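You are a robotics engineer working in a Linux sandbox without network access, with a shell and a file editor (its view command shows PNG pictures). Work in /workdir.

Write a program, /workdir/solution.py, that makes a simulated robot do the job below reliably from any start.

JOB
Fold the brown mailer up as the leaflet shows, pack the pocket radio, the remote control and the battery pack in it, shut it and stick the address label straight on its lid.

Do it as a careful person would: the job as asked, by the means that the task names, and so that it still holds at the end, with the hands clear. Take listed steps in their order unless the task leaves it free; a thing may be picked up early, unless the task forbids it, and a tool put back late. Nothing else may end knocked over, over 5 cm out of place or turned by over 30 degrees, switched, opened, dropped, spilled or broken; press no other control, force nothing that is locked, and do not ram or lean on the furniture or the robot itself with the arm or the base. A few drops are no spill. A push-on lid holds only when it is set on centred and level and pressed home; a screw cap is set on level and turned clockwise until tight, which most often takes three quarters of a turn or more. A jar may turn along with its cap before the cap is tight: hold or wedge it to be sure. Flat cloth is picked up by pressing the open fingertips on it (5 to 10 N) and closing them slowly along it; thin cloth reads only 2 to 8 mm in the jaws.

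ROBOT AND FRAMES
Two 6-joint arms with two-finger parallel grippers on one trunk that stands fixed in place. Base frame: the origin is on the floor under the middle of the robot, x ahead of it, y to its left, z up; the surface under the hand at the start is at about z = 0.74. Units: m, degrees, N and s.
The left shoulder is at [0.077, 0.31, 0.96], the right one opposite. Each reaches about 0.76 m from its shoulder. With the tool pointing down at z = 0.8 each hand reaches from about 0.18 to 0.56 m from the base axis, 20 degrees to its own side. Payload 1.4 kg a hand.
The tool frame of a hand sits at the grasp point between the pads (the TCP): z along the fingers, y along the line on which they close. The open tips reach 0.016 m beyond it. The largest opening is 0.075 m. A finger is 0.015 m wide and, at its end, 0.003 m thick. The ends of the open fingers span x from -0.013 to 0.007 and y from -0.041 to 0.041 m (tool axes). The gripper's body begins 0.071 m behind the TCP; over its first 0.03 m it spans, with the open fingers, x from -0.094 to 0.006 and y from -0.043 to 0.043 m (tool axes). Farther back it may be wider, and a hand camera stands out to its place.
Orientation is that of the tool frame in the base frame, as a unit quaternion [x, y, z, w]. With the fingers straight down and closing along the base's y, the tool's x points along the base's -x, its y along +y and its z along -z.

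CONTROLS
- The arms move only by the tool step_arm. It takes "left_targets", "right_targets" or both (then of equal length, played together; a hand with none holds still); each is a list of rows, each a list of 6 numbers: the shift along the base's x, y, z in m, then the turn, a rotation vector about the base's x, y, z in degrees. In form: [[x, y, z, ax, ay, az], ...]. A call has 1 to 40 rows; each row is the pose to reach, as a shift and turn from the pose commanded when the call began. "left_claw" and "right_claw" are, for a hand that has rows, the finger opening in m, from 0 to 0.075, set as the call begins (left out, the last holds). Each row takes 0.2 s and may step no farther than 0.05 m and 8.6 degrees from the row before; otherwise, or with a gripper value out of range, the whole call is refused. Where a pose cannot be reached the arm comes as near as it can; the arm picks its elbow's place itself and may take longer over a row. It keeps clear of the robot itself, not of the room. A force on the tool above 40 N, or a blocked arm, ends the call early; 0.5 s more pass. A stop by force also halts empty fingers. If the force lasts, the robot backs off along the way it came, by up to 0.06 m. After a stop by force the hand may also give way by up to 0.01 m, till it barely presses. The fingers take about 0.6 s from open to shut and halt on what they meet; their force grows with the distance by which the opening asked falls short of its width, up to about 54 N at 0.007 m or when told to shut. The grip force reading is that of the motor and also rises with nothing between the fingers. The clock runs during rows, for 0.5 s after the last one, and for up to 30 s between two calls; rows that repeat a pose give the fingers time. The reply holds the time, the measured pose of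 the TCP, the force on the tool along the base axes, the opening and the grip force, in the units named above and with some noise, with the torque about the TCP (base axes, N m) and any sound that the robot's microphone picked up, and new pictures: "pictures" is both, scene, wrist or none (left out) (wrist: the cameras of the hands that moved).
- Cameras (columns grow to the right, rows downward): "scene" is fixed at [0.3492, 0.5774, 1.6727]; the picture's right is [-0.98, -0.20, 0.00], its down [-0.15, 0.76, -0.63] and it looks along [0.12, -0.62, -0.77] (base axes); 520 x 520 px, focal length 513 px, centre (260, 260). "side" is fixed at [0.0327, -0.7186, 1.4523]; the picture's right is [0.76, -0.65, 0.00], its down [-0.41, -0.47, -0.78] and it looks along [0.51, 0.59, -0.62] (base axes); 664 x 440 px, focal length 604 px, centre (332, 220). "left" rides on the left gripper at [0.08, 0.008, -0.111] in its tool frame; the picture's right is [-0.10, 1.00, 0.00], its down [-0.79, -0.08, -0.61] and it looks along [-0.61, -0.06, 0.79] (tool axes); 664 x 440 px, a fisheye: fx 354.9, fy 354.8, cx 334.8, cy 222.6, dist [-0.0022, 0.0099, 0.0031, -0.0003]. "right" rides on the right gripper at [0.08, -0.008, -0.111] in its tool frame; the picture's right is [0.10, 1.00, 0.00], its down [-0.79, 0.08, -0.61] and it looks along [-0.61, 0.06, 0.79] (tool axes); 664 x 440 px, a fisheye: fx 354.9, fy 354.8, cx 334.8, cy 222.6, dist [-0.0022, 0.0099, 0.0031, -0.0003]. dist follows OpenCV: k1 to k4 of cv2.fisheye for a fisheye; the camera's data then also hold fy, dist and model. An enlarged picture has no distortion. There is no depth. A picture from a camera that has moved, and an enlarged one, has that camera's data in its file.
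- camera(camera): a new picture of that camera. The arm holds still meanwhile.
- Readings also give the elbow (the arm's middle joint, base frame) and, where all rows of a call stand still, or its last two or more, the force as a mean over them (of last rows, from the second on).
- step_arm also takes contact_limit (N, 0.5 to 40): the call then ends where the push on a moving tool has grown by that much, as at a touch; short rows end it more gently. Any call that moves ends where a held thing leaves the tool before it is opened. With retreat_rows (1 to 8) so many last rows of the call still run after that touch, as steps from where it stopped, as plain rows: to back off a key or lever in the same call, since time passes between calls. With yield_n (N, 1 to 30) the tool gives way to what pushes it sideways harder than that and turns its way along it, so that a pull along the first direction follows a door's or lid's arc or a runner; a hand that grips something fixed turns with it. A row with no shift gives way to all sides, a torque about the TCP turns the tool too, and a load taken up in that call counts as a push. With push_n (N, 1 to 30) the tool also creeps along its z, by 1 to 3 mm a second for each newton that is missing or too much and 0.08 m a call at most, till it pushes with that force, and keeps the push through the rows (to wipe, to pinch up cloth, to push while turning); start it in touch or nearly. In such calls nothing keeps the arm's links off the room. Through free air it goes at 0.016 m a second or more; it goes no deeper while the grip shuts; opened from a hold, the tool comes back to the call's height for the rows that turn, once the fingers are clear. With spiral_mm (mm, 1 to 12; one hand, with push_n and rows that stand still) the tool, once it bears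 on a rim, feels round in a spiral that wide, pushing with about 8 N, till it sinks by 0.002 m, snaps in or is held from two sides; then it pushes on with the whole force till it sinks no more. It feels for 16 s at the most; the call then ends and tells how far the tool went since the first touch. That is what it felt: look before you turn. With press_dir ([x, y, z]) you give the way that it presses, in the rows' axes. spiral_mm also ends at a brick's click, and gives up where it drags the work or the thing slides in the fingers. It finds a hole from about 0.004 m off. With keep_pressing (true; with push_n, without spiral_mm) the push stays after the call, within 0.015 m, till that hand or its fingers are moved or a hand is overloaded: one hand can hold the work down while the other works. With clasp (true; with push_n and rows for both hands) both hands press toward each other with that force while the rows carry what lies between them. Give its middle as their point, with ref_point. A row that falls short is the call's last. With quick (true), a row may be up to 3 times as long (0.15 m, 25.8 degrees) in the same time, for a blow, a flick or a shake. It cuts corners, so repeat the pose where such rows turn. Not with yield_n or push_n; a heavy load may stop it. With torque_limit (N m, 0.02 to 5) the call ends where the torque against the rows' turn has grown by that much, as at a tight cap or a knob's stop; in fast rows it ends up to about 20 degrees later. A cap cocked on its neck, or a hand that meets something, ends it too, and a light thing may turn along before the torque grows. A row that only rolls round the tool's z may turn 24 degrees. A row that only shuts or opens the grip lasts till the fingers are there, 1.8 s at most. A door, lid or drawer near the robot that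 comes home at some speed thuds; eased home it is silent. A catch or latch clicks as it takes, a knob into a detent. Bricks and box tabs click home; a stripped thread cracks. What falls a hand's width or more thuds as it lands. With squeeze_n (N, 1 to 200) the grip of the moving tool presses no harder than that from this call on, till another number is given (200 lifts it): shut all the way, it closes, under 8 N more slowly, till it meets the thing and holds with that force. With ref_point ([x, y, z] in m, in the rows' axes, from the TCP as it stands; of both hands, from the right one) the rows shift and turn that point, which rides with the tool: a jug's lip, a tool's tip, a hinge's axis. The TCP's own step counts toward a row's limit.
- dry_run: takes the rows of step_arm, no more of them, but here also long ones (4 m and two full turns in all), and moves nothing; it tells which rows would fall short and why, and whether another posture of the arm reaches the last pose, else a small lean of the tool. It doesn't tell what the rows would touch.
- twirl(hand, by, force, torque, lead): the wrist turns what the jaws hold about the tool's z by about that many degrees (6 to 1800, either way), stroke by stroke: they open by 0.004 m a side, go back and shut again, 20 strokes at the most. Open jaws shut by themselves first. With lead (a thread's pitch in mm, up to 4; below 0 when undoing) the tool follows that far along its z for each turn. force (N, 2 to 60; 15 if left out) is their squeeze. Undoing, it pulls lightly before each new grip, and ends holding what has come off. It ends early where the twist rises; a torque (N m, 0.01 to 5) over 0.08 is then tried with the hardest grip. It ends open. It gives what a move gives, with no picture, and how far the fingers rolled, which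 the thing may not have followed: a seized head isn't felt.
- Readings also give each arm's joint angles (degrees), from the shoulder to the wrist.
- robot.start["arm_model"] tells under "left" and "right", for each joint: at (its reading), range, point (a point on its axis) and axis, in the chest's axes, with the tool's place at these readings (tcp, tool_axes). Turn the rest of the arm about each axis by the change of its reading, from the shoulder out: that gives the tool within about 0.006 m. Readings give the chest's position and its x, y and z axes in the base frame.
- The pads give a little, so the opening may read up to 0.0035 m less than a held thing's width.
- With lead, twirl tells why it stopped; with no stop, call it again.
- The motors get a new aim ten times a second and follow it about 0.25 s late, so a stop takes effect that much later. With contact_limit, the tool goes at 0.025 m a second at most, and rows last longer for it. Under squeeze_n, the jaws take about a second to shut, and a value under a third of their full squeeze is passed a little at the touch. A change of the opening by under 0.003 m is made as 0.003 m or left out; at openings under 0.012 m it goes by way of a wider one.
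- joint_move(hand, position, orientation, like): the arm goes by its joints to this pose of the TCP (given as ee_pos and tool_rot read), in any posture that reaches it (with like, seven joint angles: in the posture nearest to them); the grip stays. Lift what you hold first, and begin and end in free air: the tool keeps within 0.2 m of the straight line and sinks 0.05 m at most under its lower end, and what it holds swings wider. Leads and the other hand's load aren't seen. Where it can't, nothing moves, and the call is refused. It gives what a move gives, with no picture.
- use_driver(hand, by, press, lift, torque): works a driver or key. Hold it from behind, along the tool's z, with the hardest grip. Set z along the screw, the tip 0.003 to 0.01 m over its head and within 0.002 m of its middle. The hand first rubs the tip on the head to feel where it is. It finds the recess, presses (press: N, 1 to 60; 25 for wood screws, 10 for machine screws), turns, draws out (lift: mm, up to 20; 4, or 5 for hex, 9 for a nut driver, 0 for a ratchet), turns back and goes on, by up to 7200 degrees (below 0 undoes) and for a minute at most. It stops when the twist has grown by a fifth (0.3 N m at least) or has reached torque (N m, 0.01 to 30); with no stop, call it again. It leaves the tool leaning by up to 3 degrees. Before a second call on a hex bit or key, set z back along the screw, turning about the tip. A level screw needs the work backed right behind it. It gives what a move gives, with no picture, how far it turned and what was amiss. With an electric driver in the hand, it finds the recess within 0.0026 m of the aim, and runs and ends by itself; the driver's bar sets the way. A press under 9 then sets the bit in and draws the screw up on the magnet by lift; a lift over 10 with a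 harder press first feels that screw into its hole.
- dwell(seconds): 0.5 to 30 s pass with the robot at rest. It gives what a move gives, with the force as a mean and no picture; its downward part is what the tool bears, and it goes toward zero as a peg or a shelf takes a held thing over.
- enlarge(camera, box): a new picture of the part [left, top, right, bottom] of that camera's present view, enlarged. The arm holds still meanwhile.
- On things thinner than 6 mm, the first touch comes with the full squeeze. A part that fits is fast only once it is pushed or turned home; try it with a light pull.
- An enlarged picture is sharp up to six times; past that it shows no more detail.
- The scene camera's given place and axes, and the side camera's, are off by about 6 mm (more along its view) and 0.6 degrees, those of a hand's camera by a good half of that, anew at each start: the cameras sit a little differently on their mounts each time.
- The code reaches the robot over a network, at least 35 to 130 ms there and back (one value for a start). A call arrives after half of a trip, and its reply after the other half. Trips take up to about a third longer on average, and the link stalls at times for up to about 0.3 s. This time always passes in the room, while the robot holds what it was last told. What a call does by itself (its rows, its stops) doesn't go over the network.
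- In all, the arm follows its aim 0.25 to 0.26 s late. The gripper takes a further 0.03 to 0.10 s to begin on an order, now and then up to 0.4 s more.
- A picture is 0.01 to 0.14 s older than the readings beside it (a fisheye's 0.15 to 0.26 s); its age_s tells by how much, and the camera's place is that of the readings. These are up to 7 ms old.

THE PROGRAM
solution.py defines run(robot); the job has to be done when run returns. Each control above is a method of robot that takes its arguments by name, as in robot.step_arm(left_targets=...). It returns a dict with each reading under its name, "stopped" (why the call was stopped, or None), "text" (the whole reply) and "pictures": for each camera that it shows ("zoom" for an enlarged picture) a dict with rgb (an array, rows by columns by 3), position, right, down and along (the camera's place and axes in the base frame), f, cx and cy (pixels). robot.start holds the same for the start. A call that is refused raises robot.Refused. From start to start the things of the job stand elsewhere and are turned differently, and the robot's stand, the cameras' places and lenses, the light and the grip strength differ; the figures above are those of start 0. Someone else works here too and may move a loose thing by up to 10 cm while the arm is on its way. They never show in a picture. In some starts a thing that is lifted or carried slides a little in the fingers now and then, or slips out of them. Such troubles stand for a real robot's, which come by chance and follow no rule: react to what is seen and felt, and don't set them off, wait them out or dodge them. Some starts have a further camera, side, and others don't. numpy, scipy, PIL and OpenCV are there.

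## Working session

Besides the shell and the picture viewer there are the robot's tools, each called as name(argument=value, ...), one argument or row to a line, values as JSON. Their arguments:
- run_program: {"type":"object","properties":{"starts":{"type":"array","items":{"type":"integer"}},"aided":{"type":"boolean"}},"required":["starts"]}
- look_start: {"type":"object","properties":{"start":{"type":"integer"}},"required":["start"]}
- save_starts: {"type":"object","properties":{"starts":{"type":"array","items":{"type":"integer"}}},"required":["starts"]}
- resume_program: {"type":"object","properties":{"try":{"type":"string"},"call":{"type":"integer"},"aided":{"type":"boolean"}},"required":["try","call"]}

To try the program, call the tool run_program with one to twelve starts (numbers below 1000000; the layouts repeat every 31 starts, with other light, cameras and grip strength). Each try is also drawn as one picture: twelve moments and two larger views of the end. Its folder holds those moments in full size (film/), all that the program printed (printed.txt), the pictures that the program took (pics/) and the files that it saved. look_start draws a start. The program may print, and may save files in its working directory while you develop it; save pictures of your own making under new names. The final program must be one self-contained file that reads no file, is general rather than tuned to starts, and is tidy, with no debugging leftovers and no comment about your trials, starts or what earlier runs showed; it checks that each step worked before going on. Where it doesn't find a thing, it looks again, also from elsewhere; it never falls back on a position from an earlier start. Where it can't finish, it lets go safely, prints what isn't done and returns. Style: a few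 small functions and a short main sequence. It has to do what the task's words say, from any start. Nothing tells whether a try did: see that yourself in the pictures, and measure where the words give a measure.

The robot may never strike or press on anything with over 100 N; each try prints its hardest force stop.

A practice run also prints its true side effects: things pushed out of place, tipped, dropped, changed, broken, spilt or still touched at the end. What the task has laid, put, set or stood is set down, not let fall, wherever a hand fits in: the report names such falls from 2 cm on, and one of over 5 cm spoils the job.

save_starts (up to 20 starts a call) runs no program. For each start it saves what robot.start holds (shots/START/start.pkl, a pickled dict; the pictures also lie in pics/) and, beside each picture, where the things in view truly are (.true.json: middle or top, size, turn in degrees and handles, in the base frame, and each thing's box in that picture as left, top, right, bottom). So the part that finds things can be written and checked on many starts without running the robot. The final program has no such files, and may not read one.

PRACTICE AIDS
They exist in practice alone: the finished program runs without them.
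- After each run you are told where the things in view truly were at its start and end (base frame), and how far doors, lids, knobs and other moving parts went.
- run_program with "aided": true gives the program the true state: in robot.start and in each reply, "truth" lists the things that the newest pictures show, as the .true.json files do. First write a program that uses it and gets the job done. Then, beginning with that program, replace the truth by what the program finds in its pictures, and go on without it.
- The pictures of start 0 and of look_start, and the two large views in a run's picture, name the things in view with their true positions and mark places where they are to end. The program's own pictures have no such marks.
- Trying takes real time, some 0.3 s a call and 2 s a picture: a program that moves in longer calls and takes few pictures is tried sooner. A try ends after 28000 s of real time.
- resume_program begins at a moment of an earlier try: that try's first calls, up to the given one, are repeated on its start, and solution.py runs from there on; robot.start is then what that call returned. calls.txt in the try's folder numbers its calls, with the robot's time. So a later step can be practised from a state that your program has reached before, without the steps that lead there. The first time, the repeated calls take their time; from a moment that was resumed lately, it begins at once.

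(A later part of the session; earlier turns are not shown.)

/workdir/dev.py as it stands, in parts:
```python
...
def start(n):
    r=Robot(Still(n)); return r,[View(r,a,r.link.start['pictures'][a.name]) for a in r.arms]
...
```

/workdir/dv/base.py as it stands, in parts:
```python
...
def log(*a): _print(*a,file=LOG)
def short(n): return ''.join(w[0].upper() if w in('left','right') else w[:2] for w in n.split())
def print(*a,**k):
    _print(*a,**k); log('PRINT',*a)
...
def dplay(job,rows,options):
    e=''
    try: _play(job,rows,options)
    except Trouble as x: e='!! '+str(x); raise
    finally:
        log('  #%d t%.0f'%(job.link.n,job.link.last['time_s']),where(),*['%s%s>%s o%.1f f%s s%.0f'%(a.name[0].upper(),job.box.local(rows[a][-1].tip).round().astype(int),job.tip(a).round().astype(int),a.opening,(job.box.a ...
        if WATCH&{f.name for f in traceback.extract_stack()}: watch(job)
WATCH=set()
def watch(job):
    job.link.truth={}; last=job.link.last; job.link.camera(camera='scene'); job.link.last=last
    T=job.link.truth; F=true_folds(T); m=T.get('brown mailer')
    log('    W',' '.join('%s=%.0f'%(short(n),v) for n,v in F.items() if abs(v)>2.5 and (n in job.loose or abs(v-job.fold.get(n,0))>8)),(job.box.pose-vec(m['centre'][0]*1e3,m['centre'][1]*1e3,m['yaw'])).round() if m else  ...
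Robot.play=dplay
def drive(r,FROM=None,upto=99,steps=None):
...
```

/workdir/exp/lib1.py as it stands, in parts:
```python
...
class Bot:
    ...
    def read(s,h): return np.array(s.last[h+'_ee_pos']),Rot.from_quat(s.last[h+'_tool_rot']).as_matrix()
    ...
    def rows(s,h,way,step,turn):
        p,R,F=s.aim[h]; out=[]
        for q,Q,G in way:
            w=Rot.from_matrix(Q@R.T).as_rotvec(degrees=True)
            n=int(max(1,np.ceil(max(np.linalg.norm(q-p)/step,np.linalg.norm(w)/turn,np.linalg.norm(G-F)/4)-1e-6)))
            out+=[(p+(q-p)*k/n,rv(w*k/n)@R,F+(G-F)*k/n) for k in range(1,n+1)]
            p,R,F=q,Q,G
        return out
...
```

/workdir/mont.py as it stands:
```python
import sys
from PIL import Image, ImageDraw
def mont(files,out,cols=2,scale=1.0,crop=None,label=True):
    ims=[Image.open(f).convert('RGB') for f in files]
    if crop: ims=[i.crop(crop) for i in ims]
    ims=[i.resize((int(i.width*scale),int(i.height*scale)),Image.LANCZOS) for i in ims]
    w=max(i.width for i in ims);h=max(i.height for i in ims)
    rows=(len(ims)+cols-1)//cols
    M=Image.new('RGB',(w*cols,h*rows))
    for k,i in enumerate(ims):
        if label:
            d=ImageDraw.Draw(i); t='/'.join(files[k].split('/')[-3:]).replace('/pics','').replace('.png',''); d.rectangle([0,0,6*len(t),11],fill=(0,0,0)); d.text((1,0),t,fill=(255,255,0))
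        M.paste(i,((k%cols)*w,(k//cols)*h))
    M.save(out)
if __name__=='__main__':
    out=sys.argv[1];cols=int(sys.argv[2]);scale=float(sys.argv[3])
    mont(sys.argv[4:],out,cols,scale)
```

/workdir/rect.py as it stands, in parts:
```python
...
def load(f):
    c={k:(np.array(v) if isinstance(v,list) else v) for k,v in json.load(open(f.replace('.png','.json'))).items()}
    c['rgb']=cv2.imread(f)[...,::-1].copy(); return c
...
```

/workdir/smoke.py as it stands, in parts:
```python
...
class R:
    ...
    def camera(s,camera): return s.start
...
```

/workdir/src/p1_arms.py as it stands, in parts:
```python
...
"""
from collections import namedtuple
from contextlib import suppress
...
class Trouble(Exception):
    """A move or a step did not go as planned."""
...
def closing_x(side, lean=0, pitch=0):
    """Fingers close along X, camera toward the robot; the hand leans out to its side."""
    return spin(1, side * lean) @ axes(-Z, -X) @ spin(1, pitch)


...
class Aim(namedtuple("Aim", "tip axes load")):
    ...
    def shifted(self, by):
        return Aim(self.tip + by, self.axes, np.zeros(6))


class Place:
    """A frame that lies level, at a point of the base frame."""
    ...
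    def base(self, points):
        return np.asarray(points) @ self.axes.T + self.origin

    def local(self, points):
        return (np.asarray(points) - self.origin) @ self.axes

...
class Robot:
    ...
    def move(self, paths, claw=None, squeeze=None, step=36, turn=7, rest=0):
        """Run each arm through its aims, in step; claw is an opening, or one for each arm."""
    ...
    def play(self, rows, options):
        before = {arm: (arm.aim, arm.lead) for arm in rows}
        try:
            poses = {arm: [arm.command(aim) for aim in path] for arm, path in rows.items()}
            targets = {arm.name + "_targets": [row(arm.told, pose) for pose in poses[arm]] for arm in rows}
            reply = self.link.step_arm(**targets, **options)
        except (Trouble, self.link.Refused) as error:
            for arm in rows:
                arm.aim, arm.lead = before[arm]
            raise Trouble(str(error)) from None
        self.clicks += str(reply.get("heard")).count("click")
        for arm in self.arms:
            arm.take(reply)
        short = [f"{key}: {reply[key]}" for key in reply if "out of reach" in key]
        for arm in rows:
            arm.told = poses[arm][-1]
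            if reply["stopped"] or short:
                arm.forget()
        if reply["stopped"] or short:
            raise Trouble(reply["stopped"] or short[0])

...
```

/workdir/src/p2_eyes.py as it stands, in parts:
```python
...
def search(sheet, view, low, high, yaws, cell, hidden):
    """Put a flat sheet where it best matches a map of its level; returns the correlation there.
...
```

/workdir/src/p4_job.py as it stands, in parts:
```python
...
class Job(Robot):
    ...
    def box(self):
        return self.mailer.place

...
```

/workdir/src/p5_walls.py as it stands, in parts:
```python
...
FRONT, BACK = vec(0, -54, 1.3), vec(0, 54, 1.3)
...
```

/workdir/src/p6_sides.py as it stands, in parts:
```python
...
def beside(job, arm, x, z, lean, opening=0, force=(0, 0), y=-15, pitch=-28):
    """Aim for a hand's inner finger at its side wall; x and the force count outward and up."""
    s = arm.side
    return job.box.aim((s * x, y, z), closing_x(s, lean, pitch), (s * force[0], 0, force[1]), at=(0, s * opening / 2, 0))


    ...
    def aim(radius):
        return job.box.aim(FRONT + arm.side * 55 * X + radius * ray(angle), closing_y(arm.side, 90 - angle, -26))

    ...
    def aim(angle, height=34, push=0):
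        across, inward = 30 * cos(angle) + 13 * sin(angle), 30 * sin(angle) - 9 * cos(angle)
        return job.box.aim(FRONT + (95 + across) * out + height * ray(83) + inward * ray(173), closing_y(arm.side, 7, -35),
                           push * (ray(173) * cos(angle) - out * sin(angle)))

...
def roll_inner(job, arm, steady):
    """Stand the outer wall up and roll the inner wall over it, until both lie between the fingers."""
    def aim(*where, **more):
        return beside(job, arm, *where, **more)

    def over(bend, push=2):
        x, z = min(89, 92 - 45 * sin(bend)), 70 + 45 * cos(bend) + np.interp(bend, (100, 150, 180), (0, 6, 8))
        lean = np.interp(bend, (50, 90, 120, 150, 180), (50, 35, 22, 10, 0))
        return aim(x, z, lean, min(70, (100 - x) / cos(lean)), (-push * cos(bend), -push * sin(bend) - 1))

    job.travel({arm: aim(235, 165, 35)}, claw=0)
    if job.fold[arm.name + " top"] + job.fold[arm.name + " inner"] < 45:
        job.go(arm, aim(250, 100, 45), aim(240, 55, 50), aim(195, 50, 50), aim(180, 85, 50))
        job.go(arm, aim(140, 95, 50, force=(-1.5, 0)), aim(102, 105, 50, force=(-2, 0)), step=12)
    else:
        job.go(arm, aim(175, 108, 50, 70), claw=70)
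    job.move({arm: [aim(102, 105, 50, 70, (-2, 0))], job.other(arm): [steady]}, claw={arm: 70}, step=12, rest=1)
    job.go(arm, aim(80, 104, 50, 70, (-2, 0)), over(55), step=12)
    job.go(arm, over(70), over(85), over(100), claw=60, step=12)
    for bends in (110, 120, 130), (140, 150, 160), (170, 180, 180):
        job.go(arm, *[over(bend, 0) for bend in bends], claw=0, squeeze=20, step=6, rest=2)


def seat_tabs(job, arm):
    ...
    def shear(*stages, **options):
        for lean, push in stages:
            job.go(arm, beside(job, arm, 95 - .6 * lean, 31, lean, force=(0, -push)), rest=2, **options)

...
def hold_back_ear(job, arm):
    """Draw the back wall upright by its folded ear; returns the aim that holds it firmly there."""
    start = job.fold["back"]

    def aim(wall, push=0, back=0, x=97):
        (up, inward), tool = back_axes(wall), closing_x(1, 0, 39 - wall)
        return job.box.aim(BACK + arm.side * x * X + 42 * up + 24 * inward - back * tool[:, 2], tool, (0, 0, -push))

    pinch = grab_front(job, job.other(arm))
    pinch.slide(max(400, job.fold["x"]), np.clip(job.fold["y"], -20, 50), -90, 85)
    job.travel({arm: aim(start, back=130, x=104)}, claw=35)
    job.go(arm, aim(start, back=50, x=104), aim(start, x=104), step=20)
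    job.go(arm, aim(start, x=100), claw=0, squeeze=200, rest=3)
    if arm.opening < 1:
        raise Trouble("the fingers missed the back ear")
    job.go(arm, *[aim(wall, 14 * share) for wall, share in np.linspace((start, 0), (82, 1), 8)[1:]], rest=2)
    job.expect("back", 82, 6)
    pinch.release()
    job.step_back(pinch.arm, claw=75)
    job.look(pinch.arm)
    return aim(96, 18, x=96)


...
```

```bash
cd /workdir; python3 - <<'E'
from PIL import Image
import json
fs=[257,259,261,267]
ims=[]
for n in fs:
    im=Image.open(f'runs/114_start14/pics/{n}_scene.png'); ims.append(im)
print(ims[0].size)
W=Image.new('RGB',(1600,400))
for i,im in enumerate(ims):
    W.paste(im.crop((130,130,330,330)).resize((400,400),Image.LANCZOS),(400*i,0))
W.save('v/a.png')
E
cat runs/068_start14/printed.txt | cut -c1-220 | head -30
```

```text
(520, 520)
90 0.0 [-98. -14. 111.] [90.3, 5.7, 4.5, 89.9, None, None, None] 84.6 144.2
open 0.0703 [-100.  -19.  106.] [90.0, 5.5, 4.8, 89.5, 89.5, None, None] 85.3 144.3
in 0.0703 [-58. -16.  91.] [90.4, 58.8, 10.6, 90.0, 90.0, None, None] 26.9 96.7
turn 0.0602 [-53. -15.  59.] [90.3, 94.8, 10.6, 89.9, 89.8, None, None] 24.5 49.9
130 0.0358 [-86. -14.  33.] [90.3, 98.3, 44.1, 89.8, 89.8, None, None] 49.2 13.2
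160 0.0235 [-91. -13.  28.] [90.0, 97.8, 62.9, 89.5, 89.5, None, None] 68.7 3.0
180 0.0238 [-92. -12.  28.] [90.0, 97.8, 62.9, 89.5, 89.5, None, None] 68.7 3.0
 M=(-4, 2, 1, -86.0, 0) lfrea=90 linwa=63 rbaea=89 louwa=90 lwato=98 rouwa=43 rfrea=84 lbaea=90
loose 0.0238 [-95.  15.  28.] [89.6, 95.1, 67.0, 89.5, 89.5, None, None] 70.2 2.9
sq3 0.0238 [-95.  16.  28.] [89.8, 92.3, 70.5, 89.5, 89.5, None, None] 71.0 2.9
10 0.0252 [-94.  19.  17.] [89.5, 88.6, 76.0, 89.4, 89.5, None, None] 73.1 2.9
[-2.1, 1.4, 14.0]
20 0.0258 [-93.  19.  12.] [89.1, 88.7, 76.3, 89.4, 89.4, None, None] 73.6 2.9
[-2.7, 1.6, 21.4]
28 0.026 [-96.  14.   6.] [89.1, 88.7, 76.3, 89.4, 89.4, None, None] 73.6 2.9
[-1.4, 2.0, 27.8]
 M=(-3, 16, 1, -93.0, 0) linwa=76 louwa=89 lfrea=89 rbaea=84 rouwa=32 lwato=89 lbaea=89 rfrea=78
```

View /workdir/v/a.png

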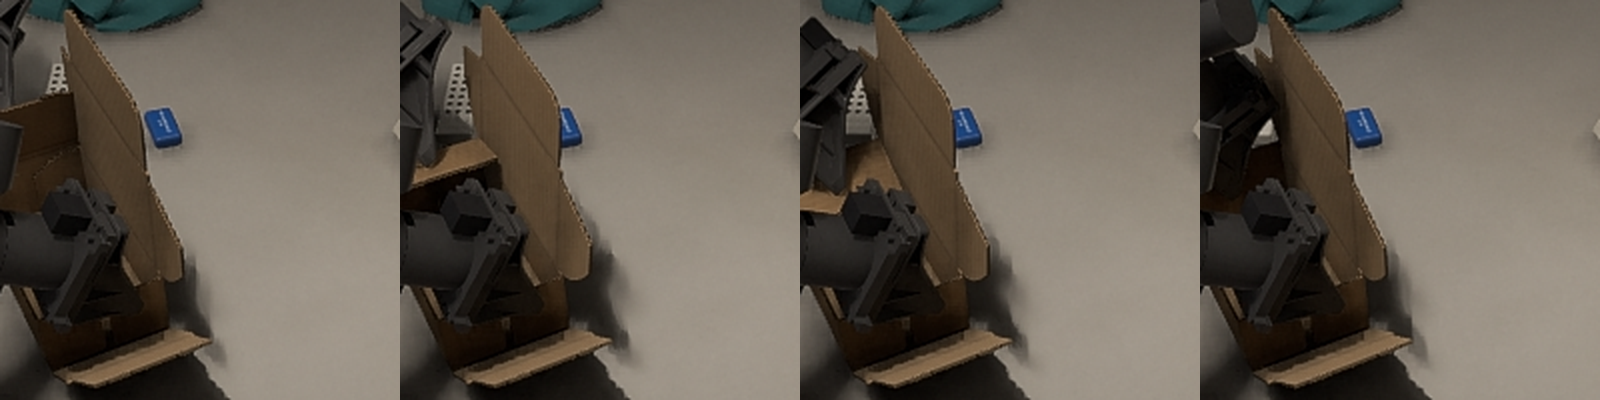

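```bash
cd /workdir; python3 - <<'E'
import re
s=open('dv/base.py').read()
s=s.replace("job.link.truth={}; last=job.link.last; job.link.camera(camera='scene'); job.link.last=last","job.link.truth={}; last=job.link.last\n    for c in CAMS:\n        if c in job.link.start['pictures'] or c in('left','right','scene'): job.link.camera(camera=c)\n    job.link.last=last")
s=s.replace("WATCH=set()","WATCH=set(); CAMS=['scene']")
open('dv/base.py','w').write(s)
E
cat > dv/w.py <<'E'
WATCH={'roll_inner'}; CAMS=['scene','side','left','right']
def attempt(job,step,_a=attempt):
    return step(job)
def seat_tabs(job,arm): raise Trouble('stop')
def run(r): drive(r,FROM='114')
E
./b w; ls shots/14/pics
```

```text
1484 solution.py
000_left.json
000_left.png
000_left.true.json
000_right.json
000_right.png
000_right.true.json
000_scene.json
000_scene.png
000_scene.true.json
000_side.json
000_side.png
000_side.true.json
```

resume_program(
  try="runs/114_start14",
  call=196,
  aided=true,
)

```text
start 14: the program ran to its end; ended at 399 s after 53 calls; force stops 0; side effects: ml box right back ear is still touched; ml box left side is still touched; ml box left inner is still touched; picture: runs/115_start14/film.png
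truly, at the start (base frame, m): brown mailer middle [0.376, -0.081, 0.741], turned -82.0 degrees; pocket radio middle [0.334, 0.216, 0.748], turned -82.0 degrees; brown mailer inside top [0.38, -0.08, 0.743], turned -82.0 degrees; remote control middle [0.462, 0.275, 0.748], turned -116.0 degrees; battery pack middle [0.545, 0.192, 0.748], turned -96.0 degrees; address label middle [0.449, -0.428, 0.815], turned -71.0 degrees; brown mailer front wall middle [0.289, -0.093, 0.741], turned to 0.0 degrees (shut 90.0, open 0.0); brown mailer right front ear middle [0.306, -0.21, 0.741], turned to -0.0 degrees (shut 90.0, open 0.0); brown mailer right outer wall middle [0.393, -0.212, 0.741], turned to -0.0 degrees (shut 90.0, open 0.0); brown mailer left front ear middle [0.274, 0.025, 0.741], turned to -0.0 degrees (shut 90.0, open 0.0); brown mailer right wall top middle [0.398, -0.249, 0.741], turned to 0.0 degrees (shut 90.0, open 0.0); brown mailer back wall middle [0.463, -0.069, 0.741], turned to -0.0 degrees (shut 90.0, open 0.0); brown mailer left outer wall middle [0.358, 0.05, 0.741], turned to -0.0 degrees (shut 90.0, open 0.0); brown mailer right back ear middle [0.477, -0.187, 0.741], turned to 0.0 degrees (shut 90.0, open 0.0); brown mailer right inner wall middle [0.403, -0.286, 0.741], turned to 0.0 degrees (shut 90.0, open 0.0); brown mailer left wall top middle [0.353, 0.087, 0.741], turned to 0.0 degrees (shut 90.0, open 0.0)
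truly, at the end (base frame, m): brown mailer middle [0.394, 0.029, 0.741], turned -86.0 degrees; pocket radio middle [0.334, 0.216, 0.748], turned -82.0 degrees; brown mailer inside top [0.398, 0.029, 0.743], turned -86.0 degrees; remote control middle [0.462, 0.275, 0.748], turned -116.0 degrees; battery pack middle [0.545, 0.192, 0.748], turned -96.0 degrees; address label middle [0.449, -0.428, 0.815], turned -71.0 degrees; brown mailer left inner wall middle [0.388, 0.115, 0.782], turned to 130.2 degrees (shut 90.0, open 0.0); brown mailer left outer wall middle [0.387, 0.127, 0.776], turned to 90.5 degrees (shut 90.0, open 0.0); brown mailer right back ear middle [0.429, -0.062, 0.773], turned to 93.3 degrees (shut 90.0, open 0.0); brown mailer left wall top middle [0.387, 0.124, 0.812], turned to 36.9 degrees (shut 90.0, open 0.0); brown mailer left front ear middle [0.355, 0.122, 0.776], turned to 90.0 degrees (shut 90.0, open 0.0); brown mailer left back ear middle [0.417, 0.126, 0.774], turned to 90.2 degrees (shut 90.0, open 0.0); brown mailer right outer wall middle [0.402, -0.095, 0.764], turned to 41.5 degrees (shut 90.0, open 0.0); brown mailer right front ear middle [0.368, -0.069, 0.776], turned to 87.8 degrees (shut 90.0, open 0.0); brown mailer right wall top middle [0.403, -0.123, 0.789], turned to 1.2 degrees (shut 90.0, open 0.0); brown mailer right lid wing middle [0.453, -0.08, 0.862], turned to 0.1 degrees (shut 90.0, open 0.0)
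truly, parts that move: brown mailer front wall turns from 90 (shut) to 0 (open) degrees: 0 at the start, -2.9 to 161.9 on the way, 86.2 at the end; brown mailer right front ear turns from 90 (shut) to 0 (open) degrees: -0 at the start, -78.8 to 164.9 on the way, 87.8 at the end; brown mailer right outer wall turns from 90 (shut) to 0 (open) degrees: -0 at the start, -0 to 84.7 on the way, 41.5 at the end; brown mailer left front ear turns from 90 (shut) to 0 (open) degrees: -0 at the start, -78.8 to 165.6 on the way, 90 at the end; brown mailer right wall top turns from 90 (shut) to 0 (open) degrees: 0 at the start, -0.2 to 11.5 on the way, 1.2 at the end; brown mailer back wall turns from 90 (shut) to 0 (open) degrees: -0 at the start, -0.2 to 110.2 on the way, 81.4 at the end; brown mailer left outer wall turns from 90 (shut) to 0 (open) degrees: -0 at the start, -0 to 90.5 on the way, 90.5 at the end; brown mailer right back ear turns from 90 (shut) to 0 (open) degrees: 0 at the start, 0 to 150 on the way, 93.3 at the end
FAILED 4 lock_left stop
```

```bash
cd /workdir; ./lg 115_start14 196 262 | tail -18 | cut -c1-150; ls runs/115_start14/pics | grep png | tr '\n' ' '
```

```text
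 #218 t386 roll_inner:1236 L[-180 -15 85]>[-178 -16 84] o0.0 f[-3 -3 2] s3 
 W Rou=42 Lou=50 ba=81 [2. -3. -0.]
 #222 t389 roll_inner:1237 L[-102 -15 105]>[-99 -17 105] o0.0 f[0 -1 1] s2 
 W Lto=6 Rou=42 Lou=90 [3. -2. -1.]
 #226 t390 roll_inner:1240 L[-124 -15 78]>[-120 -19 79] o70.3 f[-1 -1 1] s1 R[96 26 41]>[95 25 39] o2.2 f[1 -3 -19] s20 
 W Rbaea=93 Lto=6 Rou=42 Lou=90 Lwi=-11 [7. 1. -4.]
 #230 t392 roll_inner:1241 L[-78 -15 71]>[-83 -13 67] o70.3 f[3 -1 -3] s5 
 W Lto=13 Rbaea=93 Lin=54 Rou=42 Lou=90 [7. 1. -4.]
 #234 t393 roll_inner:1242 L[-74 -15 47]>[-75 -10 50] o60.5 f[0 0 -4] s1 
 W Lto=13 Rbaea=93 Lin=91 Lou=90 Rou=42 [7. 1. -4.]
 #238 t395 roll_inner:1244 L[-79 -15 38]>[-82 -10 39] o35.3 f[2 0 -3] s5 
 W Lin=129 Rbaea=93 Lto=12 Lou=90 Rou=42 [7. 1. -4.]
 #242 t397 roll_inner:1244 L[-88 -15 33]>[-88 -10 36] o19.9 f[0 -1 -1] s4 
 W Lin=136 Rbaea=93 Lou=90 Lto=24 Rou=42 [7. 1. -4.]
 #246 t399 roll_inner:1244 L[-94 -15 33]>[-91 -10 35] o16.0 f[-1 -1 0] s3 
 W Lin=130 Lou=90 Rbaea=93 Lto=37 Rou=42 [7. 1. -4.]
PRINT FAILED 4 lock_left stop
FAILED stop
239_right.png 250_left.png 252_scene.png 253_left.png 254_right.png 256_scene.png 257_left.png 258_right.png 260_scene.png 261_left.png 262_right.png 264_scene.png 265_left.png 266_right.png 268_scene.png 269_left.png 270_right.png 272_scene.png 273_left.png 274_right.png 276_scene.png 277_left.png 278_right.png 280_scene.png 281_left.png 282_right.png 284_scene.png 285_left.png 286_right.png 
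```

```bash
cd /workdir; P=runs/115_start14/pics; python3 mont.py v/a.png 2 1.0 $P/265_left.png $P/266_right.png $P/273_left.png $P/274_right.png; cat runs/115_start14/printed.txt | tail -3
```

```text
FAILED 4 lock_left stop
```

View /workdir/v/a.png

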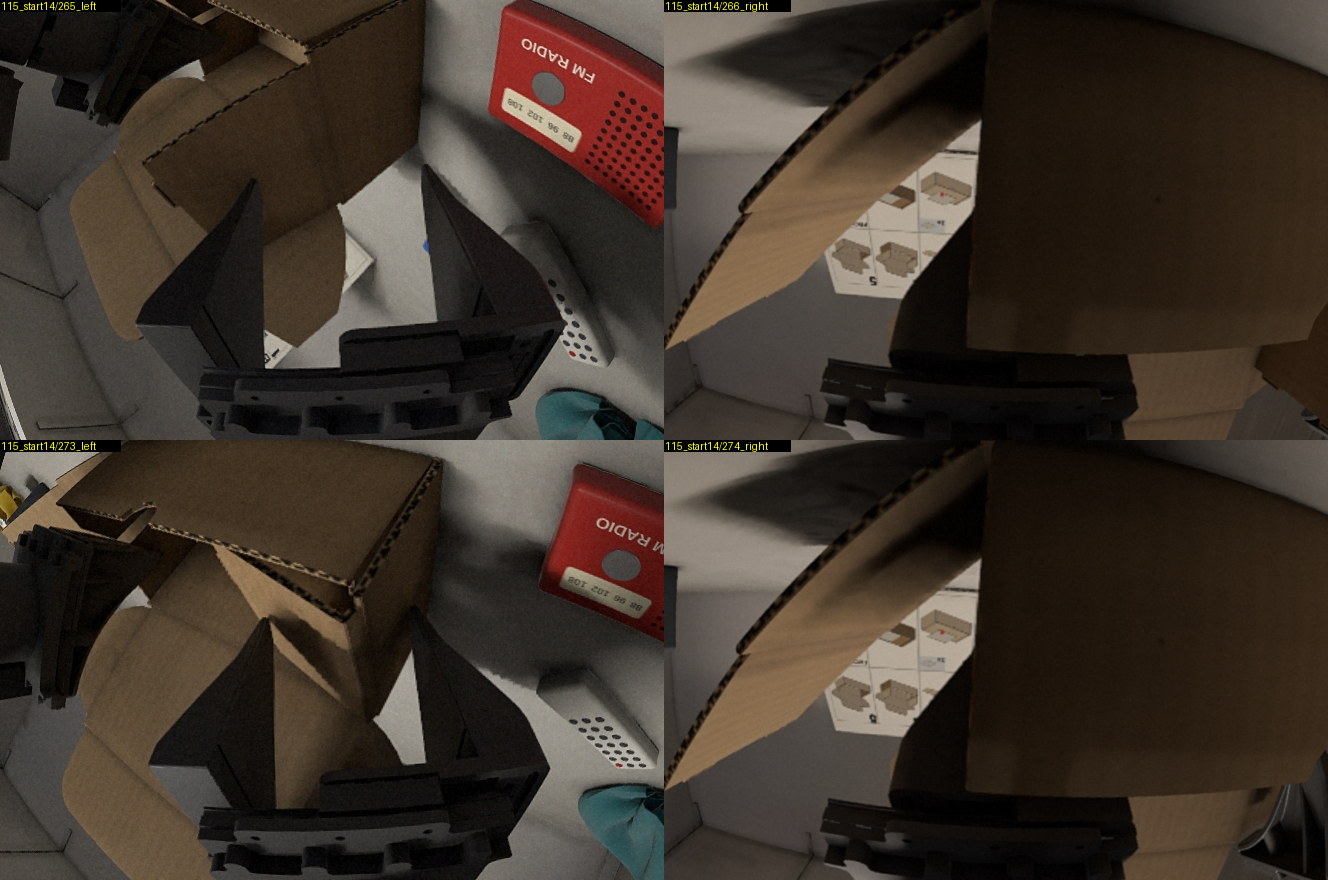

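```bash
cd /workdir; python3 - <<'E'
s=open('src/p6_sides.py').read()
s=s.replace("    return aim(96, 18, x=96)\n","    return aim(88 + (82 - job.fold[\"back\"]) / 2, 16)\n")
open('src/p6_sides.py','w').write(s)
s=open('dv/base.py').read()
s=s.replace("    log('    W',","""    def tb(n):
        if 'brown mailer '+n not in T or not m: return ''
        return ' %s@%s'%(short(n),Place(m['centre'][0]*1e3,m['centre'][1]*1e3,m['yaw']).local(np.array(T['brown mailer '+n]['centre'])*1e3).round(1))
    log('    W',*[tb(n) for n in AT],""")
s=s.replace("WATCH=set();","AT=[]; WATCH=set();")
open('dv/base.py','w').write(s)
E
cat > dv/w.py <<'E'
WATCH={'roll_inner','seat_tabs'}; AT=['right back ear']
def attempt(job,step,_a=attempt):
    return step(job)
def run(r): drive(r,FROM='114')
E
./b w
```

```text
1486 solution.py
```

resume_program(
  try="runs/114_start14",
  call=196,
  aided=true,
)

```text
start 14: the program ran to its end; ended at 397 s after 33 calls; force stops 0; side effects: ml box right back ear is still touched; ml box left side is still touched; ml box left inner is still touched; ml box left dust is still touched; picture: runs/116_start14/film.png
truly, at the start (base frame, m): brown mailer middle [0.376, -0.081, 0.741], turned -82.0 degrees; pocket radio middle [0.334, 0.216, 0.748], turned -82.0 degrees; brown mailer inside top [0.38, -0.08, 0.743], turned -82.0 degrees; remote control middle [0.462, 0.275, 0.748], turned -116.0 degrees; battery pack middle [0.545, 0.192, 0.748], turned -96.0 degrees; address label middle [0.449, -0.428, 0.815], turned -71.0 degrees; brown mailer front wall middle [0.289, -0.093, 0.741], turned to 0.0 degrees (shut 90.0, open 0.0); brown mailer right front ear middle [0.306, -0.21, 0.741], turned to -0.0 degrees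 (shut 90.0, open 0.0); brown mailer right outer wall middle [0.393, -0.212, 0.741], turned to -0.0 degrees (shut 90.0, open 0.0); brown mailer left front ear middle [0.274, 0.025, 0.741], turned to -0.0 degrees (shut 90.0, open 0.0); brown mailer right wall top middle [0.398, -0.249, 0.741], turned to 0.0 degrees (shut 90.0, open 0.0); brown mailer back wall middle [0.463, -0.069, 0.741], turned to -0.0 degrees (shut 90.0, open 0.0); brown mailer left outer wall middle [0.358, 0.05, 0.741], turned to -0.0 degrees (shut 90.0, open 0.0); brown mailer right back ear middle [0.477, -0.187, 0.741], turned to 0.0 degrees (shut 90.0, open 0.0); brown mailer right inner wall middle [0.403, -0.286, 0.741], turned to 0.0 degrees (shut 90.0, open 0.0); brown mailer left wall top middle [0.353, 0.087, 0.741], turned to 0.0 degrees (shut 90.0, open 0.0)
truly, at the end (base frame, m): brown mailer middle [0.41, 0.031, 0.743], turned -94.0 degrees; pocket radio middle [0.334, 0.216, 0.748], turned -82.0 degrees; brown mailer inside top [0.414, 0.031, 0.745], turned -94.0 degrees; remote control middle [0.462, 0.275, 0.748], turned -116.0 degrees; battery pack middle [0.545, 0.192, 0.748], turned -96.0 degrees; address label middle [0.449, -0.428, 0.815], turned -71.0 degrees; brown mailer left front ear middle [0.384, 0.128, 0.778], turned to 89.4 degrees (shut 90.0, open 0.0); brown mailer right back ear middle [0.435, -0.067, 0.777], turned to 87.2 degrees (shut 90.0, open 0.0); brown mailer left outer wall middle [0.416, 0.129, 0.778], turned to 89.1 degrees (shut 90.0, open 0.0); brown mailer left inner wall middle [0.415, 0.112, 0.78], turned to 64.8 degrees (shut 90.0, open 0.0); brown mailer left wall top middle [0.415, 0.126, 0.812], turned to 97.2 degrees (shut 90.0, open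 0.0); brown mailer right outer wall middle [0.401, -0.093, 0.765], turned to 41.4 degrees (shut 90.0, open 0.0); brown mailer right front ear middle [0.371, -0.063, 0.776], turned to 87.7 degrees (shut 90.0, open 0.0); brown mailer right wall top middle [0.399, -0.121, 0.789], turned to 1.2 degrees (shut 90.0, open 0.0); brown mailer left back ear middle [0.447, 0.123, 0.779], turned to 89.4 degrees (shut 90.0, open 0.0); brown mailer right lid wing middle [0.466, -0.086, 0.862], turned to 0.1 degrees (shut 90.0, open 0.0)
truly, parts that move: brown mailer front wall turns from 90 (shut) to 0 (open) degrees: 0 at the start, 0 to 92.6 on the way, 86.5 at the end; brown mailer right front ear turns from 90 (shut) to 0 (open) degrees: -0 at the start, -0 to 87.9 on the way, 87.7 at the end; brown mailer right outer wall turns from 90 (shut) to 0 (open) degrees: -0 at the start, -0 to 41.7 on the way, 41.4 at the end; brown mailer left front ear turns from 90 (shut) to 0 (open) degrees: -0 at the start, -0 to 90.1 on the way, 89.4 at the end; brown mailer right wall top turns from 90 (shut) to 0 (open) degrees: 0 at the start, 0 to 1.2 on the way, 1.2 at the end; brown mailer back wall turns from 90 (shut) to 0 (open) degrees: -0 at the start, -0 to 81.6 on the way, 81.6 at the end; brown mailer left outer wall turns from 90 (shut) to 0 (open) degrees: -0 at the start, -0 to 90.4 on the way, 89.1 at the end; brown mailer right back ear turns from 90 (shut) to 0 (open) degrees: 0 at the start, 0 to 98.9 on the way, 87.2 at the end
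FAILED 4 lock_left stopped in row 5 (left hand): the held thing left the tool; the commanded pose is now the measured one
```

```bash
cd /workdir; ./lg 116_start14 218 400 | cut -c1-130 | head -90
```

```text
 #218 t388 roll_inner:1237 L[-102 -15 105]>[-99 -18 105] o0.0 f[1 0 0] s3 
 W Rbaea@[94.6 35.4 37.] Rou=42 Lto=5 Lou=90 [4. -2. -1.]
 #220 t390 roll_inner:1240 L[-124 -15 78]>[-121 -19 78] o70.3 f[0 0 1] s1 R[97 32 44]>[96 30 41] o2.2 f[2 -4 -13] s12 
 W Rbaea@[93.8 32.1 35.] Rbaea=92 Lto=5 Rou=42 Lou=89 [7. 0. -3.]
 #222 t392 roll_inner:1241 L[-78 -15 71]>[-82 -18 64] o70.3 f[3 1 -3] s5 
 W Rbaea@[90.9 31.7 35.] Lto=50 Rbaea=99 Lou=90 Lin=12 Rou=42 [17. 8. -10.]
 #224 t393 roll_inner:1242 L[-74 -15 47]>[-76 -7 52] o60.2 f[0 -2 -4] s4 
 W Rbaea@[91.4 32.6 35.] Lto=86 Rbaea=97 Lin=10 Lou=90 Rou=41 [15. 7. -8.]
 #226 t395 roll_inner:1244 L[-79 -15 38]>[-87 -7 39] o42.8 f[0 -2 0] s6 
 W Rbaea@[93.1 32. 35.] Lto=98 Lou=89 Rbaea=94 Lin=45 Rou=41 [9. 4. -5.]
 #228 t397 roll_inner:1244 L[-88 -15 33]>[-94 -4 36] o20.2 f[0 0 0] s1 !! stopped in row 5 (left hand): the held thing left the to
 W Rbaea@[96. 31.8 37.] Lou=89 Lin=65 Lto=97 Rou=41 [-9. -2. 4.]
PRINT FAILED 4 lock_left stopped in row 5 (left hand): the held thing left the tool; the commanded pose is now the measured one
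FAILED stopped in row 5 (left hand): the held thing left the tool; the commanded pose is now the measured one
```

```bash
cd /workdir; sed -n 1,200p dry.py | cut -c1-240; cat dr
```

```text
"""offline dry run with ideal arms: reach and clearance over the layouts.  dry.py [-v] [layouts]"""
import sys,traceback,collections
from dev import *
import dev
from scipy.spatial import cKDTree
G=dev.__dict__
def boxpts(lo,hi,d=6):
    g=[np.linspace(a,b,max(2,int((b-a)/d)+1)) for a,b in zip(lo,hi)]; P=np.stack(np.meshgrid(*g),-1).reshape(-1,3)
    return P[((P<=np.array(lo)+1e-6)|(P>=np.array(hi)-1e-6)).any(1)]
_F=[]
for z in np.arange(16,-58,-4.):
    x0=np.interp(-z,[-16,0,20,35,45,50,60],[-6,-24,-43,-58,-75,-93,-93]); t=np.interp(-z,[-16,10,55],[2.5,5,22])
    _F+=[(x,y,z-16) for x in np.linspace(x0,5.5,max(2,int((5.5-x0)/6))) for y in (0,t)]
_F=np.array(_F); _A=np.radians(np.arange(0,360,24))
_B=np.r_[boxpts((-97,-48,-101),(6,48,-76),10),[(-44.4+30*np.cos(t),30*np.sin(t),z) for t in _A for z in np.arange(-215,-100,12)]]
_K=np.r_[boxpts((66,-13,-150),(94,13,-122),9),[(x,0,-136) for x in range(-18,70,8)]]
_MOT=np.array([(x,r*np.cos(t),r*np.sin(t)) for t in _A for x in np.arange(-92,31,12) for r in ((30,15) if x==-92 else (30,))])
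_J4=np.array([(32*np.cos(t),y,32*np.sin(t)) for t in _A for y in np.arange(-36,37,12)]+[(25*np.cos(t),25*np.sin(t),z) for t in _A for z in range(0,70,15)])
_FA=np.array([(30*np.cos(t),30*np.sin(t),z) for t in _A for z in range(20,250,16)])
def cloud(arm,q,w):
    C=arm.links(arm.bent(q)); p,R=C[-1]; f=_F+Y*max(w,0)/2; T=lambda P,k:P@C[k][1].T+C[k][0]
    return T(np.r_[f,f*(1,-1,1)],4),T(np.r_[_B,_K-8*arm.side*Y],4),np.r_[T(_MOT,3),T(_J4,2),T(_FA,1)]
_PP={}
for n,(_,_,_,P) in mailer_panels().items():
    P=np.array(P,np.float32); lo,hi=P.min(0),P.max(0); g=np.stack(np.meshgrid(np.arange(lo[0],hi[0],4),np.arange(lo[1],hi[1],4)),-1).reshape(-1,2)
    g=g[[cv2.pointPolygonTest(P,(float(x),float(y)),False)>=0 for x,y in g]]
    E=np.concatenate([np.linspace(a,b,int(np.linalg.norm(b-a)/3)+2) for a,b in zip(P,np.roll(P,-1,0))]); g=np.r_[g,E]; _PP[n]=np.c_[g,np.zeros(len(g))]
def card(sheet):
    s=copy.copy(sheet); s.owner=np.concatenate([[k]*len(p) for k,p in enumerate(_PP.values())]); P=s.posed(s.state,np.concatenate(list(_PP.values())))[0]; return P,s.owner
import copy
NAMES=list(_PP); SZ={'remote control':(124,38,16),'pocket radio':(90,54,16),'battery pack':(52,30,16)}
def where(): return '<'.join('%s:%d'%(f.name,f.lineno) for f in traceback.extract_stack()[::-1] if f.name not in('where','fold_left','fold_right','raise_walls','shear','play','move','go','both','travel','press','step_back','let_go','review'
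REP=collections.defaultdict(dict)
def note(w,what,v): d=REP[w,what]; d[N]=min(d.get(N,999),round(v))
def play(job,rows,options):
    w=where(); st=[f.name for f in traceback.extract_stack()]; free='travel' in st or getattr(job,'check',0)
    for a in rows:
        m=a.margin(*rows[a])
        if m<4: note(w,a.name[0]+' margin',m)
        if m<.5: note(w,'q',int(np.argmin(np.min([np.minimum(a.joints(x)-JOINT_RANGE[:,0],JOINT_RANGE[:,1]-a.joints(x)) for x in rows[a]],0)))+1)
    job.rows+=len(next(iter(rows.values()))); job.calls+=1
    for a in job.arms:
        if a.name+'_claw' in options:
            c=options[a.name+'_claw']*1e3; a.opening=c if c>0 else job.shut_on(a,st)
    P,own=card(job.mailer); T=cKDTree(P)
    O={'feeder':job.label.place.base(boxpts((-60,-21,0),(60,100,75),10))} if not getattr(job,'no_feeder',0) else {}
    for n,s in SZ.items():
        if n in job.items: O[n.split()[-1]]=job.items[n].place.base(boxpts((-s[0]/2,-s[1]/2,0),(s[0]/2,s[1]/2,16),8))
    O={k:cKDTree(v) for k,v in O.items()}
    for k,t in O.items():
        d=t.query(P[P[:,2]<TABLE+(80 if k=='feeder' else 20)],distance_upper_bound=30)[0].min()
        if d<6 and job.calls>job.calls0: note(w.split('<')[-1].split(':')[0],'card:'+k,d)
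    n=len(next(iter(rows.values())))
    for i in sorted({*range(0,n,2),n-1}):
        for a in rows:
            q=a.joints(rows[a][i]); a.aim=rows[a][i]
            if not np.isnan(q).any(): a.q=q
        C={a:cloud(a,a.q,a.opening) for a in job.arms}
        for a in rows:
            for nm,g,lim in zip(('fing','hand','arm'),C[a],(4,8,10)):
                nm=a.name[0]+nm
                if nm[1:]!='fing' or free:
                    d,j=T.query(g,distance_upper_bound=20)
                    if d.min()<lim: note(w,nm+':'+NAMES[own[j[d.argmin()]]],d.min())
                    if g[:,2].min()-TABLE<lim: note(w,nm+':table',g[:,2].min()-TABLE)
                for k,t in O.items():
                    d=t.query(g,distance_upper_bound=30)[0].min()
                    if d<12 and not(nm[1:]=='fing' and ('pack' in w or 'label' in w or 'pick' in w)): note(w,nm+':'+k,d)
                d=np.linalg.norm(np.maximum(0,np.c_[g[:,0]-143,abs(g[:,2]-830)-20]),axis=1).min()
                if d<32: note(w,nm+':body',d)
                h=g[g[:,2]<950]
                if len(h) and np.linalg.norm(h[:,:2]-a.shoulder[:2],axis=1).min()<135: note(w,nm+':shoulder',np.linalg.norm(h[:,:2]-a.shoulder[:2],axis=1).min())
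                if g[g[:,2]<TABLE+200,0].max(initial=0)>650: note(w,nm+':leaflet',0)
        d=cKDTree(np.vstack(C[job.left])).query(np.vstack(C[job.right]),distance_upper_bound=60)[0].min()
        if d<40: note(w,'LR',d)
    for a in rows: a.read=a.told=a.links(a.q)[-1]; a.strain=0
Robot.play=play; Robot.settle=lambda *a,**k:None; Arm.force=lambda s:np.zeros(3)
Job.look=lambda job,*a,**k:None; Job.ear_angle=lambda *a:82
Job.shut_on=lambda job,a,st:60 if 'pry_front' in st else 0 if 'press' in st else 8.5 if {'seat_tabs','hold_side','roll_inner'}&set(st) else 2
G['View']=lambda *a:None; G['calibrate']=lambda *a:None; G['table_edge']=lambda v:EDGE; G['search']=G['fit']=G['spot_in']=lambda *a,**k:1
try: exec(open('/workdir/dryfix.py').read())
except FileNotFoundError: pass
EDGES=pickle.load(open('/workdir/edges.pkl','rb'))
args=[a for a in sys.argv[1:] if a[0]!='-']; opt=[a[1:] for a in sys.argv[1:] if a[0]=='-']
for N in list(map(int,args)) or range(31):
    job=Job(Still(N)); job.link.Refused=KeyError; D=truth(N); job.rows=job.calls=0; job.calls0=999; EDGE=EDGES[N]
    for n,t in {'brown mailer':job.mailer,'address label':job.label,**job.items}.items(): t.put(D[n]['centre'][0]*1e3,D[n]['centre'][1]*1e3,D[n]['yaw'])
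    for step in STEPS:
        try: step(job)
        except Trouble as e: note(step.__name__,'TROUBLE '+str(e)[:30],0); break
        if step is STEPS[0]: job.calls0=job.calls+20
        if 'pose' in opt: print(N if step is STEPS[0] else '',job.box.pose.round().astype(int),end='\n' if step is STEPS[-1] else '')
print('calls',job.calls,'rows',job.rows)
if opt and opt[0][:4]=='dump': pickle.dump(dict(REP),open('/tmp/dry%s.pkl'%opt[0][4],'wb')); sys.exit()
for (w,what),d in REP.items():
    if opt and not any(o in w for o in opt): continue
    v=sorted(d.items(),key=lambda x:x[1]); print(w,what,'n=%d'%len(v),' '.join('%d:%d'%x for x in v[:4]))
#!/bin/bash
# dry run over all layouts on both cores, merged
cd /workdir; python3 dry.py $(seq 0 2 30) -dump0 "$@" > /tmp/d0 2>&1 & python3 dry.py $(seq 1 2 29) -dump1 "$@" > /tmp/d1 2>&1; wait; cat /tmp/d0 /tmp/d1
python3 - "$@" <<'PY'
import pickle,sys
R={}
for k in '01':
    for key,d in pickle.load(open('/tmp/dry'+k+'.pkl','rb')).items(): R.setdefault(key,{}).update(d)
opt=[a[1:] for a in sys.argv[1:] if a!='-pose']; M={}
for (w,what),d in R.items():
    if opt and not any(o in w for o in opt): continue
    v=sorted(d.items(),key=lambda x:x[1]); M.setdefault(w,[]).append('%s n%d %s'%(what,len(v),' '.join('%d:%d'%x for x in v[:2])))
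for w,m in M.items(): print(w,' | '.join(m))
PY
```

```bash
cd /workdir; python3 - <<'E'
s=open('src/p6_sides.py').read()
s=s.replace('''    """Stand the outer wall up and roll the inner wall over it, until both lie between the fingers."""
    def aim(*where, **more):
        return beside(job, arm, *where, **more)
''','''    """Stand the outer wall up and roll the inner wall over it, until both lie between the fingers."""
    def aim(x, *where, **more):
        return beside(job, arm, x, *where, y=np.interp(x, (100, 200), (6, -15)), pitch=np.interp(x, (100, 200), (-37, -28)), **more)
''')
s=s.replace("beside(job, arm, 95 - .6 * lean, 31, lean, force=(0, -push)), rest=2","beside(job, arm, 95 - .6 * lean, 31, lean, 0, (0, -push), 6, -37), rest=2")
s=s.replace("closing_x(1, 0, 39 - wall)\n        return job.box.aim(BACK + arm.side * x * X + 42 * up + 24 * inward - back * tool[:, 2], tool, (0, 0, -push))",
"closing_x(1, 0, 39 - wall)\n        return job.box.aim(BACK + arm.side * x * X + 42 * up + 24 * inward - back * tool[:, 2], tool, (0, 0, -push),\n                           (0, -arm.side * push / 25, 0))")
open('src/p6_sides.py','w').write(s)
s=open('src/p1_arms.py').read()
s=s.replace('''        if reply["stopped"] or short:
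            raise Trouble(reply["stopped"] or short[0])
''','''        shifted = re.search(r"row (\\d+).*left the tool", reply["stopped"] or "")
        if shifted:
            self.move({arm: path[int(shifted[1]) - 1:] for arm, path in rows.items()})
        elif reply["stopped"] or short:
            raise Trouble(reply["stopped"] or short[0])
''')
s=s.replace("from collections import namedtuple","import re\nfrom collections import namedtuple")
open('src/p1_arms.py','w').write(s)
s=open('dv/base.py').read()
s=s.replace("job.link.last.get('heard') or '',e)","job.link.last.get('heard') or '',e,(job.link.last.get('stopped') or '')[:40],*['other s%.0f'%a.strain for a in job.arms if a not in rows and a.aim.load.any()])")
open('dv/base.py','w').write(s)
E
./b w; ./dr -lock -roll -seat -hold_back -hold_side 2>&1 | cut -c1-250
```

```text
1491 solution.py
calls 259 rows 1606
calls 259 rows 1609
release:149<hold_back_ear:191<lock_side:219<lock_left:247 LR n31 8:23 16:23
roll_inner:141<lock_side:223<lock_left:247 lhand:left inner n31 0:4 2:4
roll_inner:144<lock_side:223<lock_left:247 lhand:left inner n31 0:2 2:2
roll_inner:145<lock_side:223<lock_left:247 lhand:left inner n31 0:2 2:2
seat_tabs:163<lock_side:228<lock_left:247 LR n31 10:21 14:21
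seat_tabs:164<lock_side:228<lock_left:247 LR n31 10:24 14:24
seat_tabs:168<lock_side:228<lock_left:247 LR n31 10:25 11:25
seat_tabs:169<lock_side:228<lock_left:247 LR n31 0:32 2:32
roll_inner:141<lock_side:223<lock_right:251 rhand:right inner n31 0:4 2:4
roll_inner:144<lock_side:223<lock_right:251 rhand:right inner n31 0:1 2:1
roll_inner:145<lock_side:223<lock_right:251 rhand:right inner n31 0:2 2:2
seat_tabs:163<lock_side:228<lock_right:251 LR n31 14:19 21:19
seat_tabs:164<lock_side:228<lock_right:251 LR n31 14:22 21:22
seat_tabs:168<lock_side:228<lock_right:251 LR n31 14:24 21:24
seat_tabs:169<lock_side:228<lock_right:251 LR n25 25:30 14:31
lock_left card:radio n1 6:4
hold_back_ear:192<lock_side:219<lock_left:247 LR n8 8:39 16:39
lock_side:231<lock_right:251 rhand:flap n2 26:8 19:8
```

resume_program(
  try="runs/114_start14",
  call=196,
  aided=true,
)

```text
start 14: the program ran to its end; ended at 486 s after 140 calls; force stops 0; side effects: none; picture: runs/117_start14/film.png
truly, at the start (base frame, m): brown mailer middle [0.376, -0.081, 0.741], turned -82.0 degrees; pocket radio middle [0.334, 0.216, 0.748], turned -82.0 degrees; brown mailer inside top [0.38, -0.08, 0.743], turned -82.0 degrees; remote control middle [0.462, 0.275, 0.748], turned -116.0 degrees; battery pack middle [0.545, 0.192, 0.748], turned -96.0 degrees; address label middle [0.449, -0.428, 0.815], turned -71.0 degrees; brown mailer front wall middle [0.289, -0.093, 0.741], turned to 0.0 degrees (shut 90.0, open 0.0); brown mailer right front ear middle [0.306, -0.21, 0.741], turned to -0.0 degrees (shut 90.0, open 0.0); brown mailer right outer wall middle [0.393, -0.212, 0.741], turned to -0.0 degrees (shut 90.0, open 0.0); brown mailer left front ear middle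 [0.274, 0.025, 0.741], turned to -0.0 degrees (shut 90.0, open 0.0); brown mailer right wall top middle [0.398, -0.249, 0.741], turned to 0.0 degrees (shut 90.0, open 0.0); brown mailer back wall middle [0.463, -0.069, 0.741], turned to -0.0 degrees (shut 90.0, open 0.0); brown mailer left outer wall middle [0.358, 0.05, 0.741], turned to -0.0 degrees (shut 90.0, open 0.0); brown mailer right back ear middle [0.477, -0.187, 0.741], turned to 0.0 degrees (shut 90.0, open 0.0); brown mailer right inner wall middle [0.403, -0.286, 0.741], turned to 0.0 degrees (shut 90.0, open 0.0); brown mailer left wall top middle [0.353, 0.087, 0.741], turned to 0.0 degrees (shut 90.0, open 0.0)
truly, at the end (base frame, m): brown mailer middle [0.391, 0.031, 0.741], turned -87.0 degrees; pocket radio middle [0.334, 0.216, 0.748], turned -82.0 degrees; brown mailer inside top [0.395, 0.032, 0.743], turned -87.0 degrees; remote control middle [0.462, 0.275, 0.748], turned -116.0 degrees; battery pack middle [0.545, 0.192, 0.748], turned -96.0 degrees; address label middle [0.449, -0.428, 0.815], turned -71.0 degrees; brown mailer left lid wing middle [0.438, 0.146, 0.862], turned to 0.8 degrees (shut 90.0, open 0.0); brown mailer right lid wing middle [0.449, -0.078, 0.862], turned to 0.1 degrees (shut 90.0, open 0.0); brown mailer left wall top middle [0.387, 0.127, 0.81], turned to 86.2 degrees (shut 90.0, open 0.0); brown mailer right wall top middle [0.396, -0.064, 0.81], turned to 86.5 degrees (shut 90.0, open 0.0); brown mailer left outer wall middle [0.386, 0.13, 0.776], turned to 89.6 degrees (shut 90.0, open 0.0); brown mailer right front ear middle [0.365, -0.065, 0.774], turned to 89.5 degrees (shut 90.0, open 0.0); brown mailer left inner wall middle [0.387, 0.123, 0.777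], turned to 93.3 degrees (shut 90.0, open 0.0); brown mailer right outer wall middle [0.396, -0.067, 0.776], turned to 89.6 degrees (shut 90.0, open 0.0); brown mailer right inner wall middle [0.396, -0.06, 0.776], turned to 92.9 degrees (shut 90.0, open 0.0); brown mailer right back ear middle [0.426, -0.062, 0.774], turned to 89.5 degrees (shut 90.0, open 0.0)
truly, parts that move: brown mailer front wall turns from 90 (shut) to 0 (open) degrees: 0 at the start, 0 to 92.6 on the way, 88.1 at the end; brown mailer right front ear turns from 90 (shut) to 0 (open) degrees: -0 at the start, -0 to 90 on the way, 89.5 at the end; brown mailer right outer wall turns from 90 (shut) to 0 (open) degrees: -0 at the start, -0 to 90.4 on the way, 89.6 at the end; brown mailer left front ear turns from 90 (shut) to 0 (open) degrees: -0 at the start, -0 to 90 on the way, 89.5 at the end; brown mailer right wall top turns from 90 (shut) to 0 (open) degrees: 0 at the start, 0 to 99.4 on the way, 86.5 at the end; brown mailer back wall turns from 90 (shut) to 0 (open) degrees: -0 at the start, -0 to 88.1 on the way, 88.1 at the end; brown mailer left outer wall turns from 90 (shut) to 0 (open) degrees: -0 at the start, -0 to 90.4 on the way, 89.6 at the end; brown mailer right back ear turns from 90 (shut) to 0 (open) degrees: 0 at the start, 0 to 90.7 on the way, 89.5 at the end
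all done 336 calls
```

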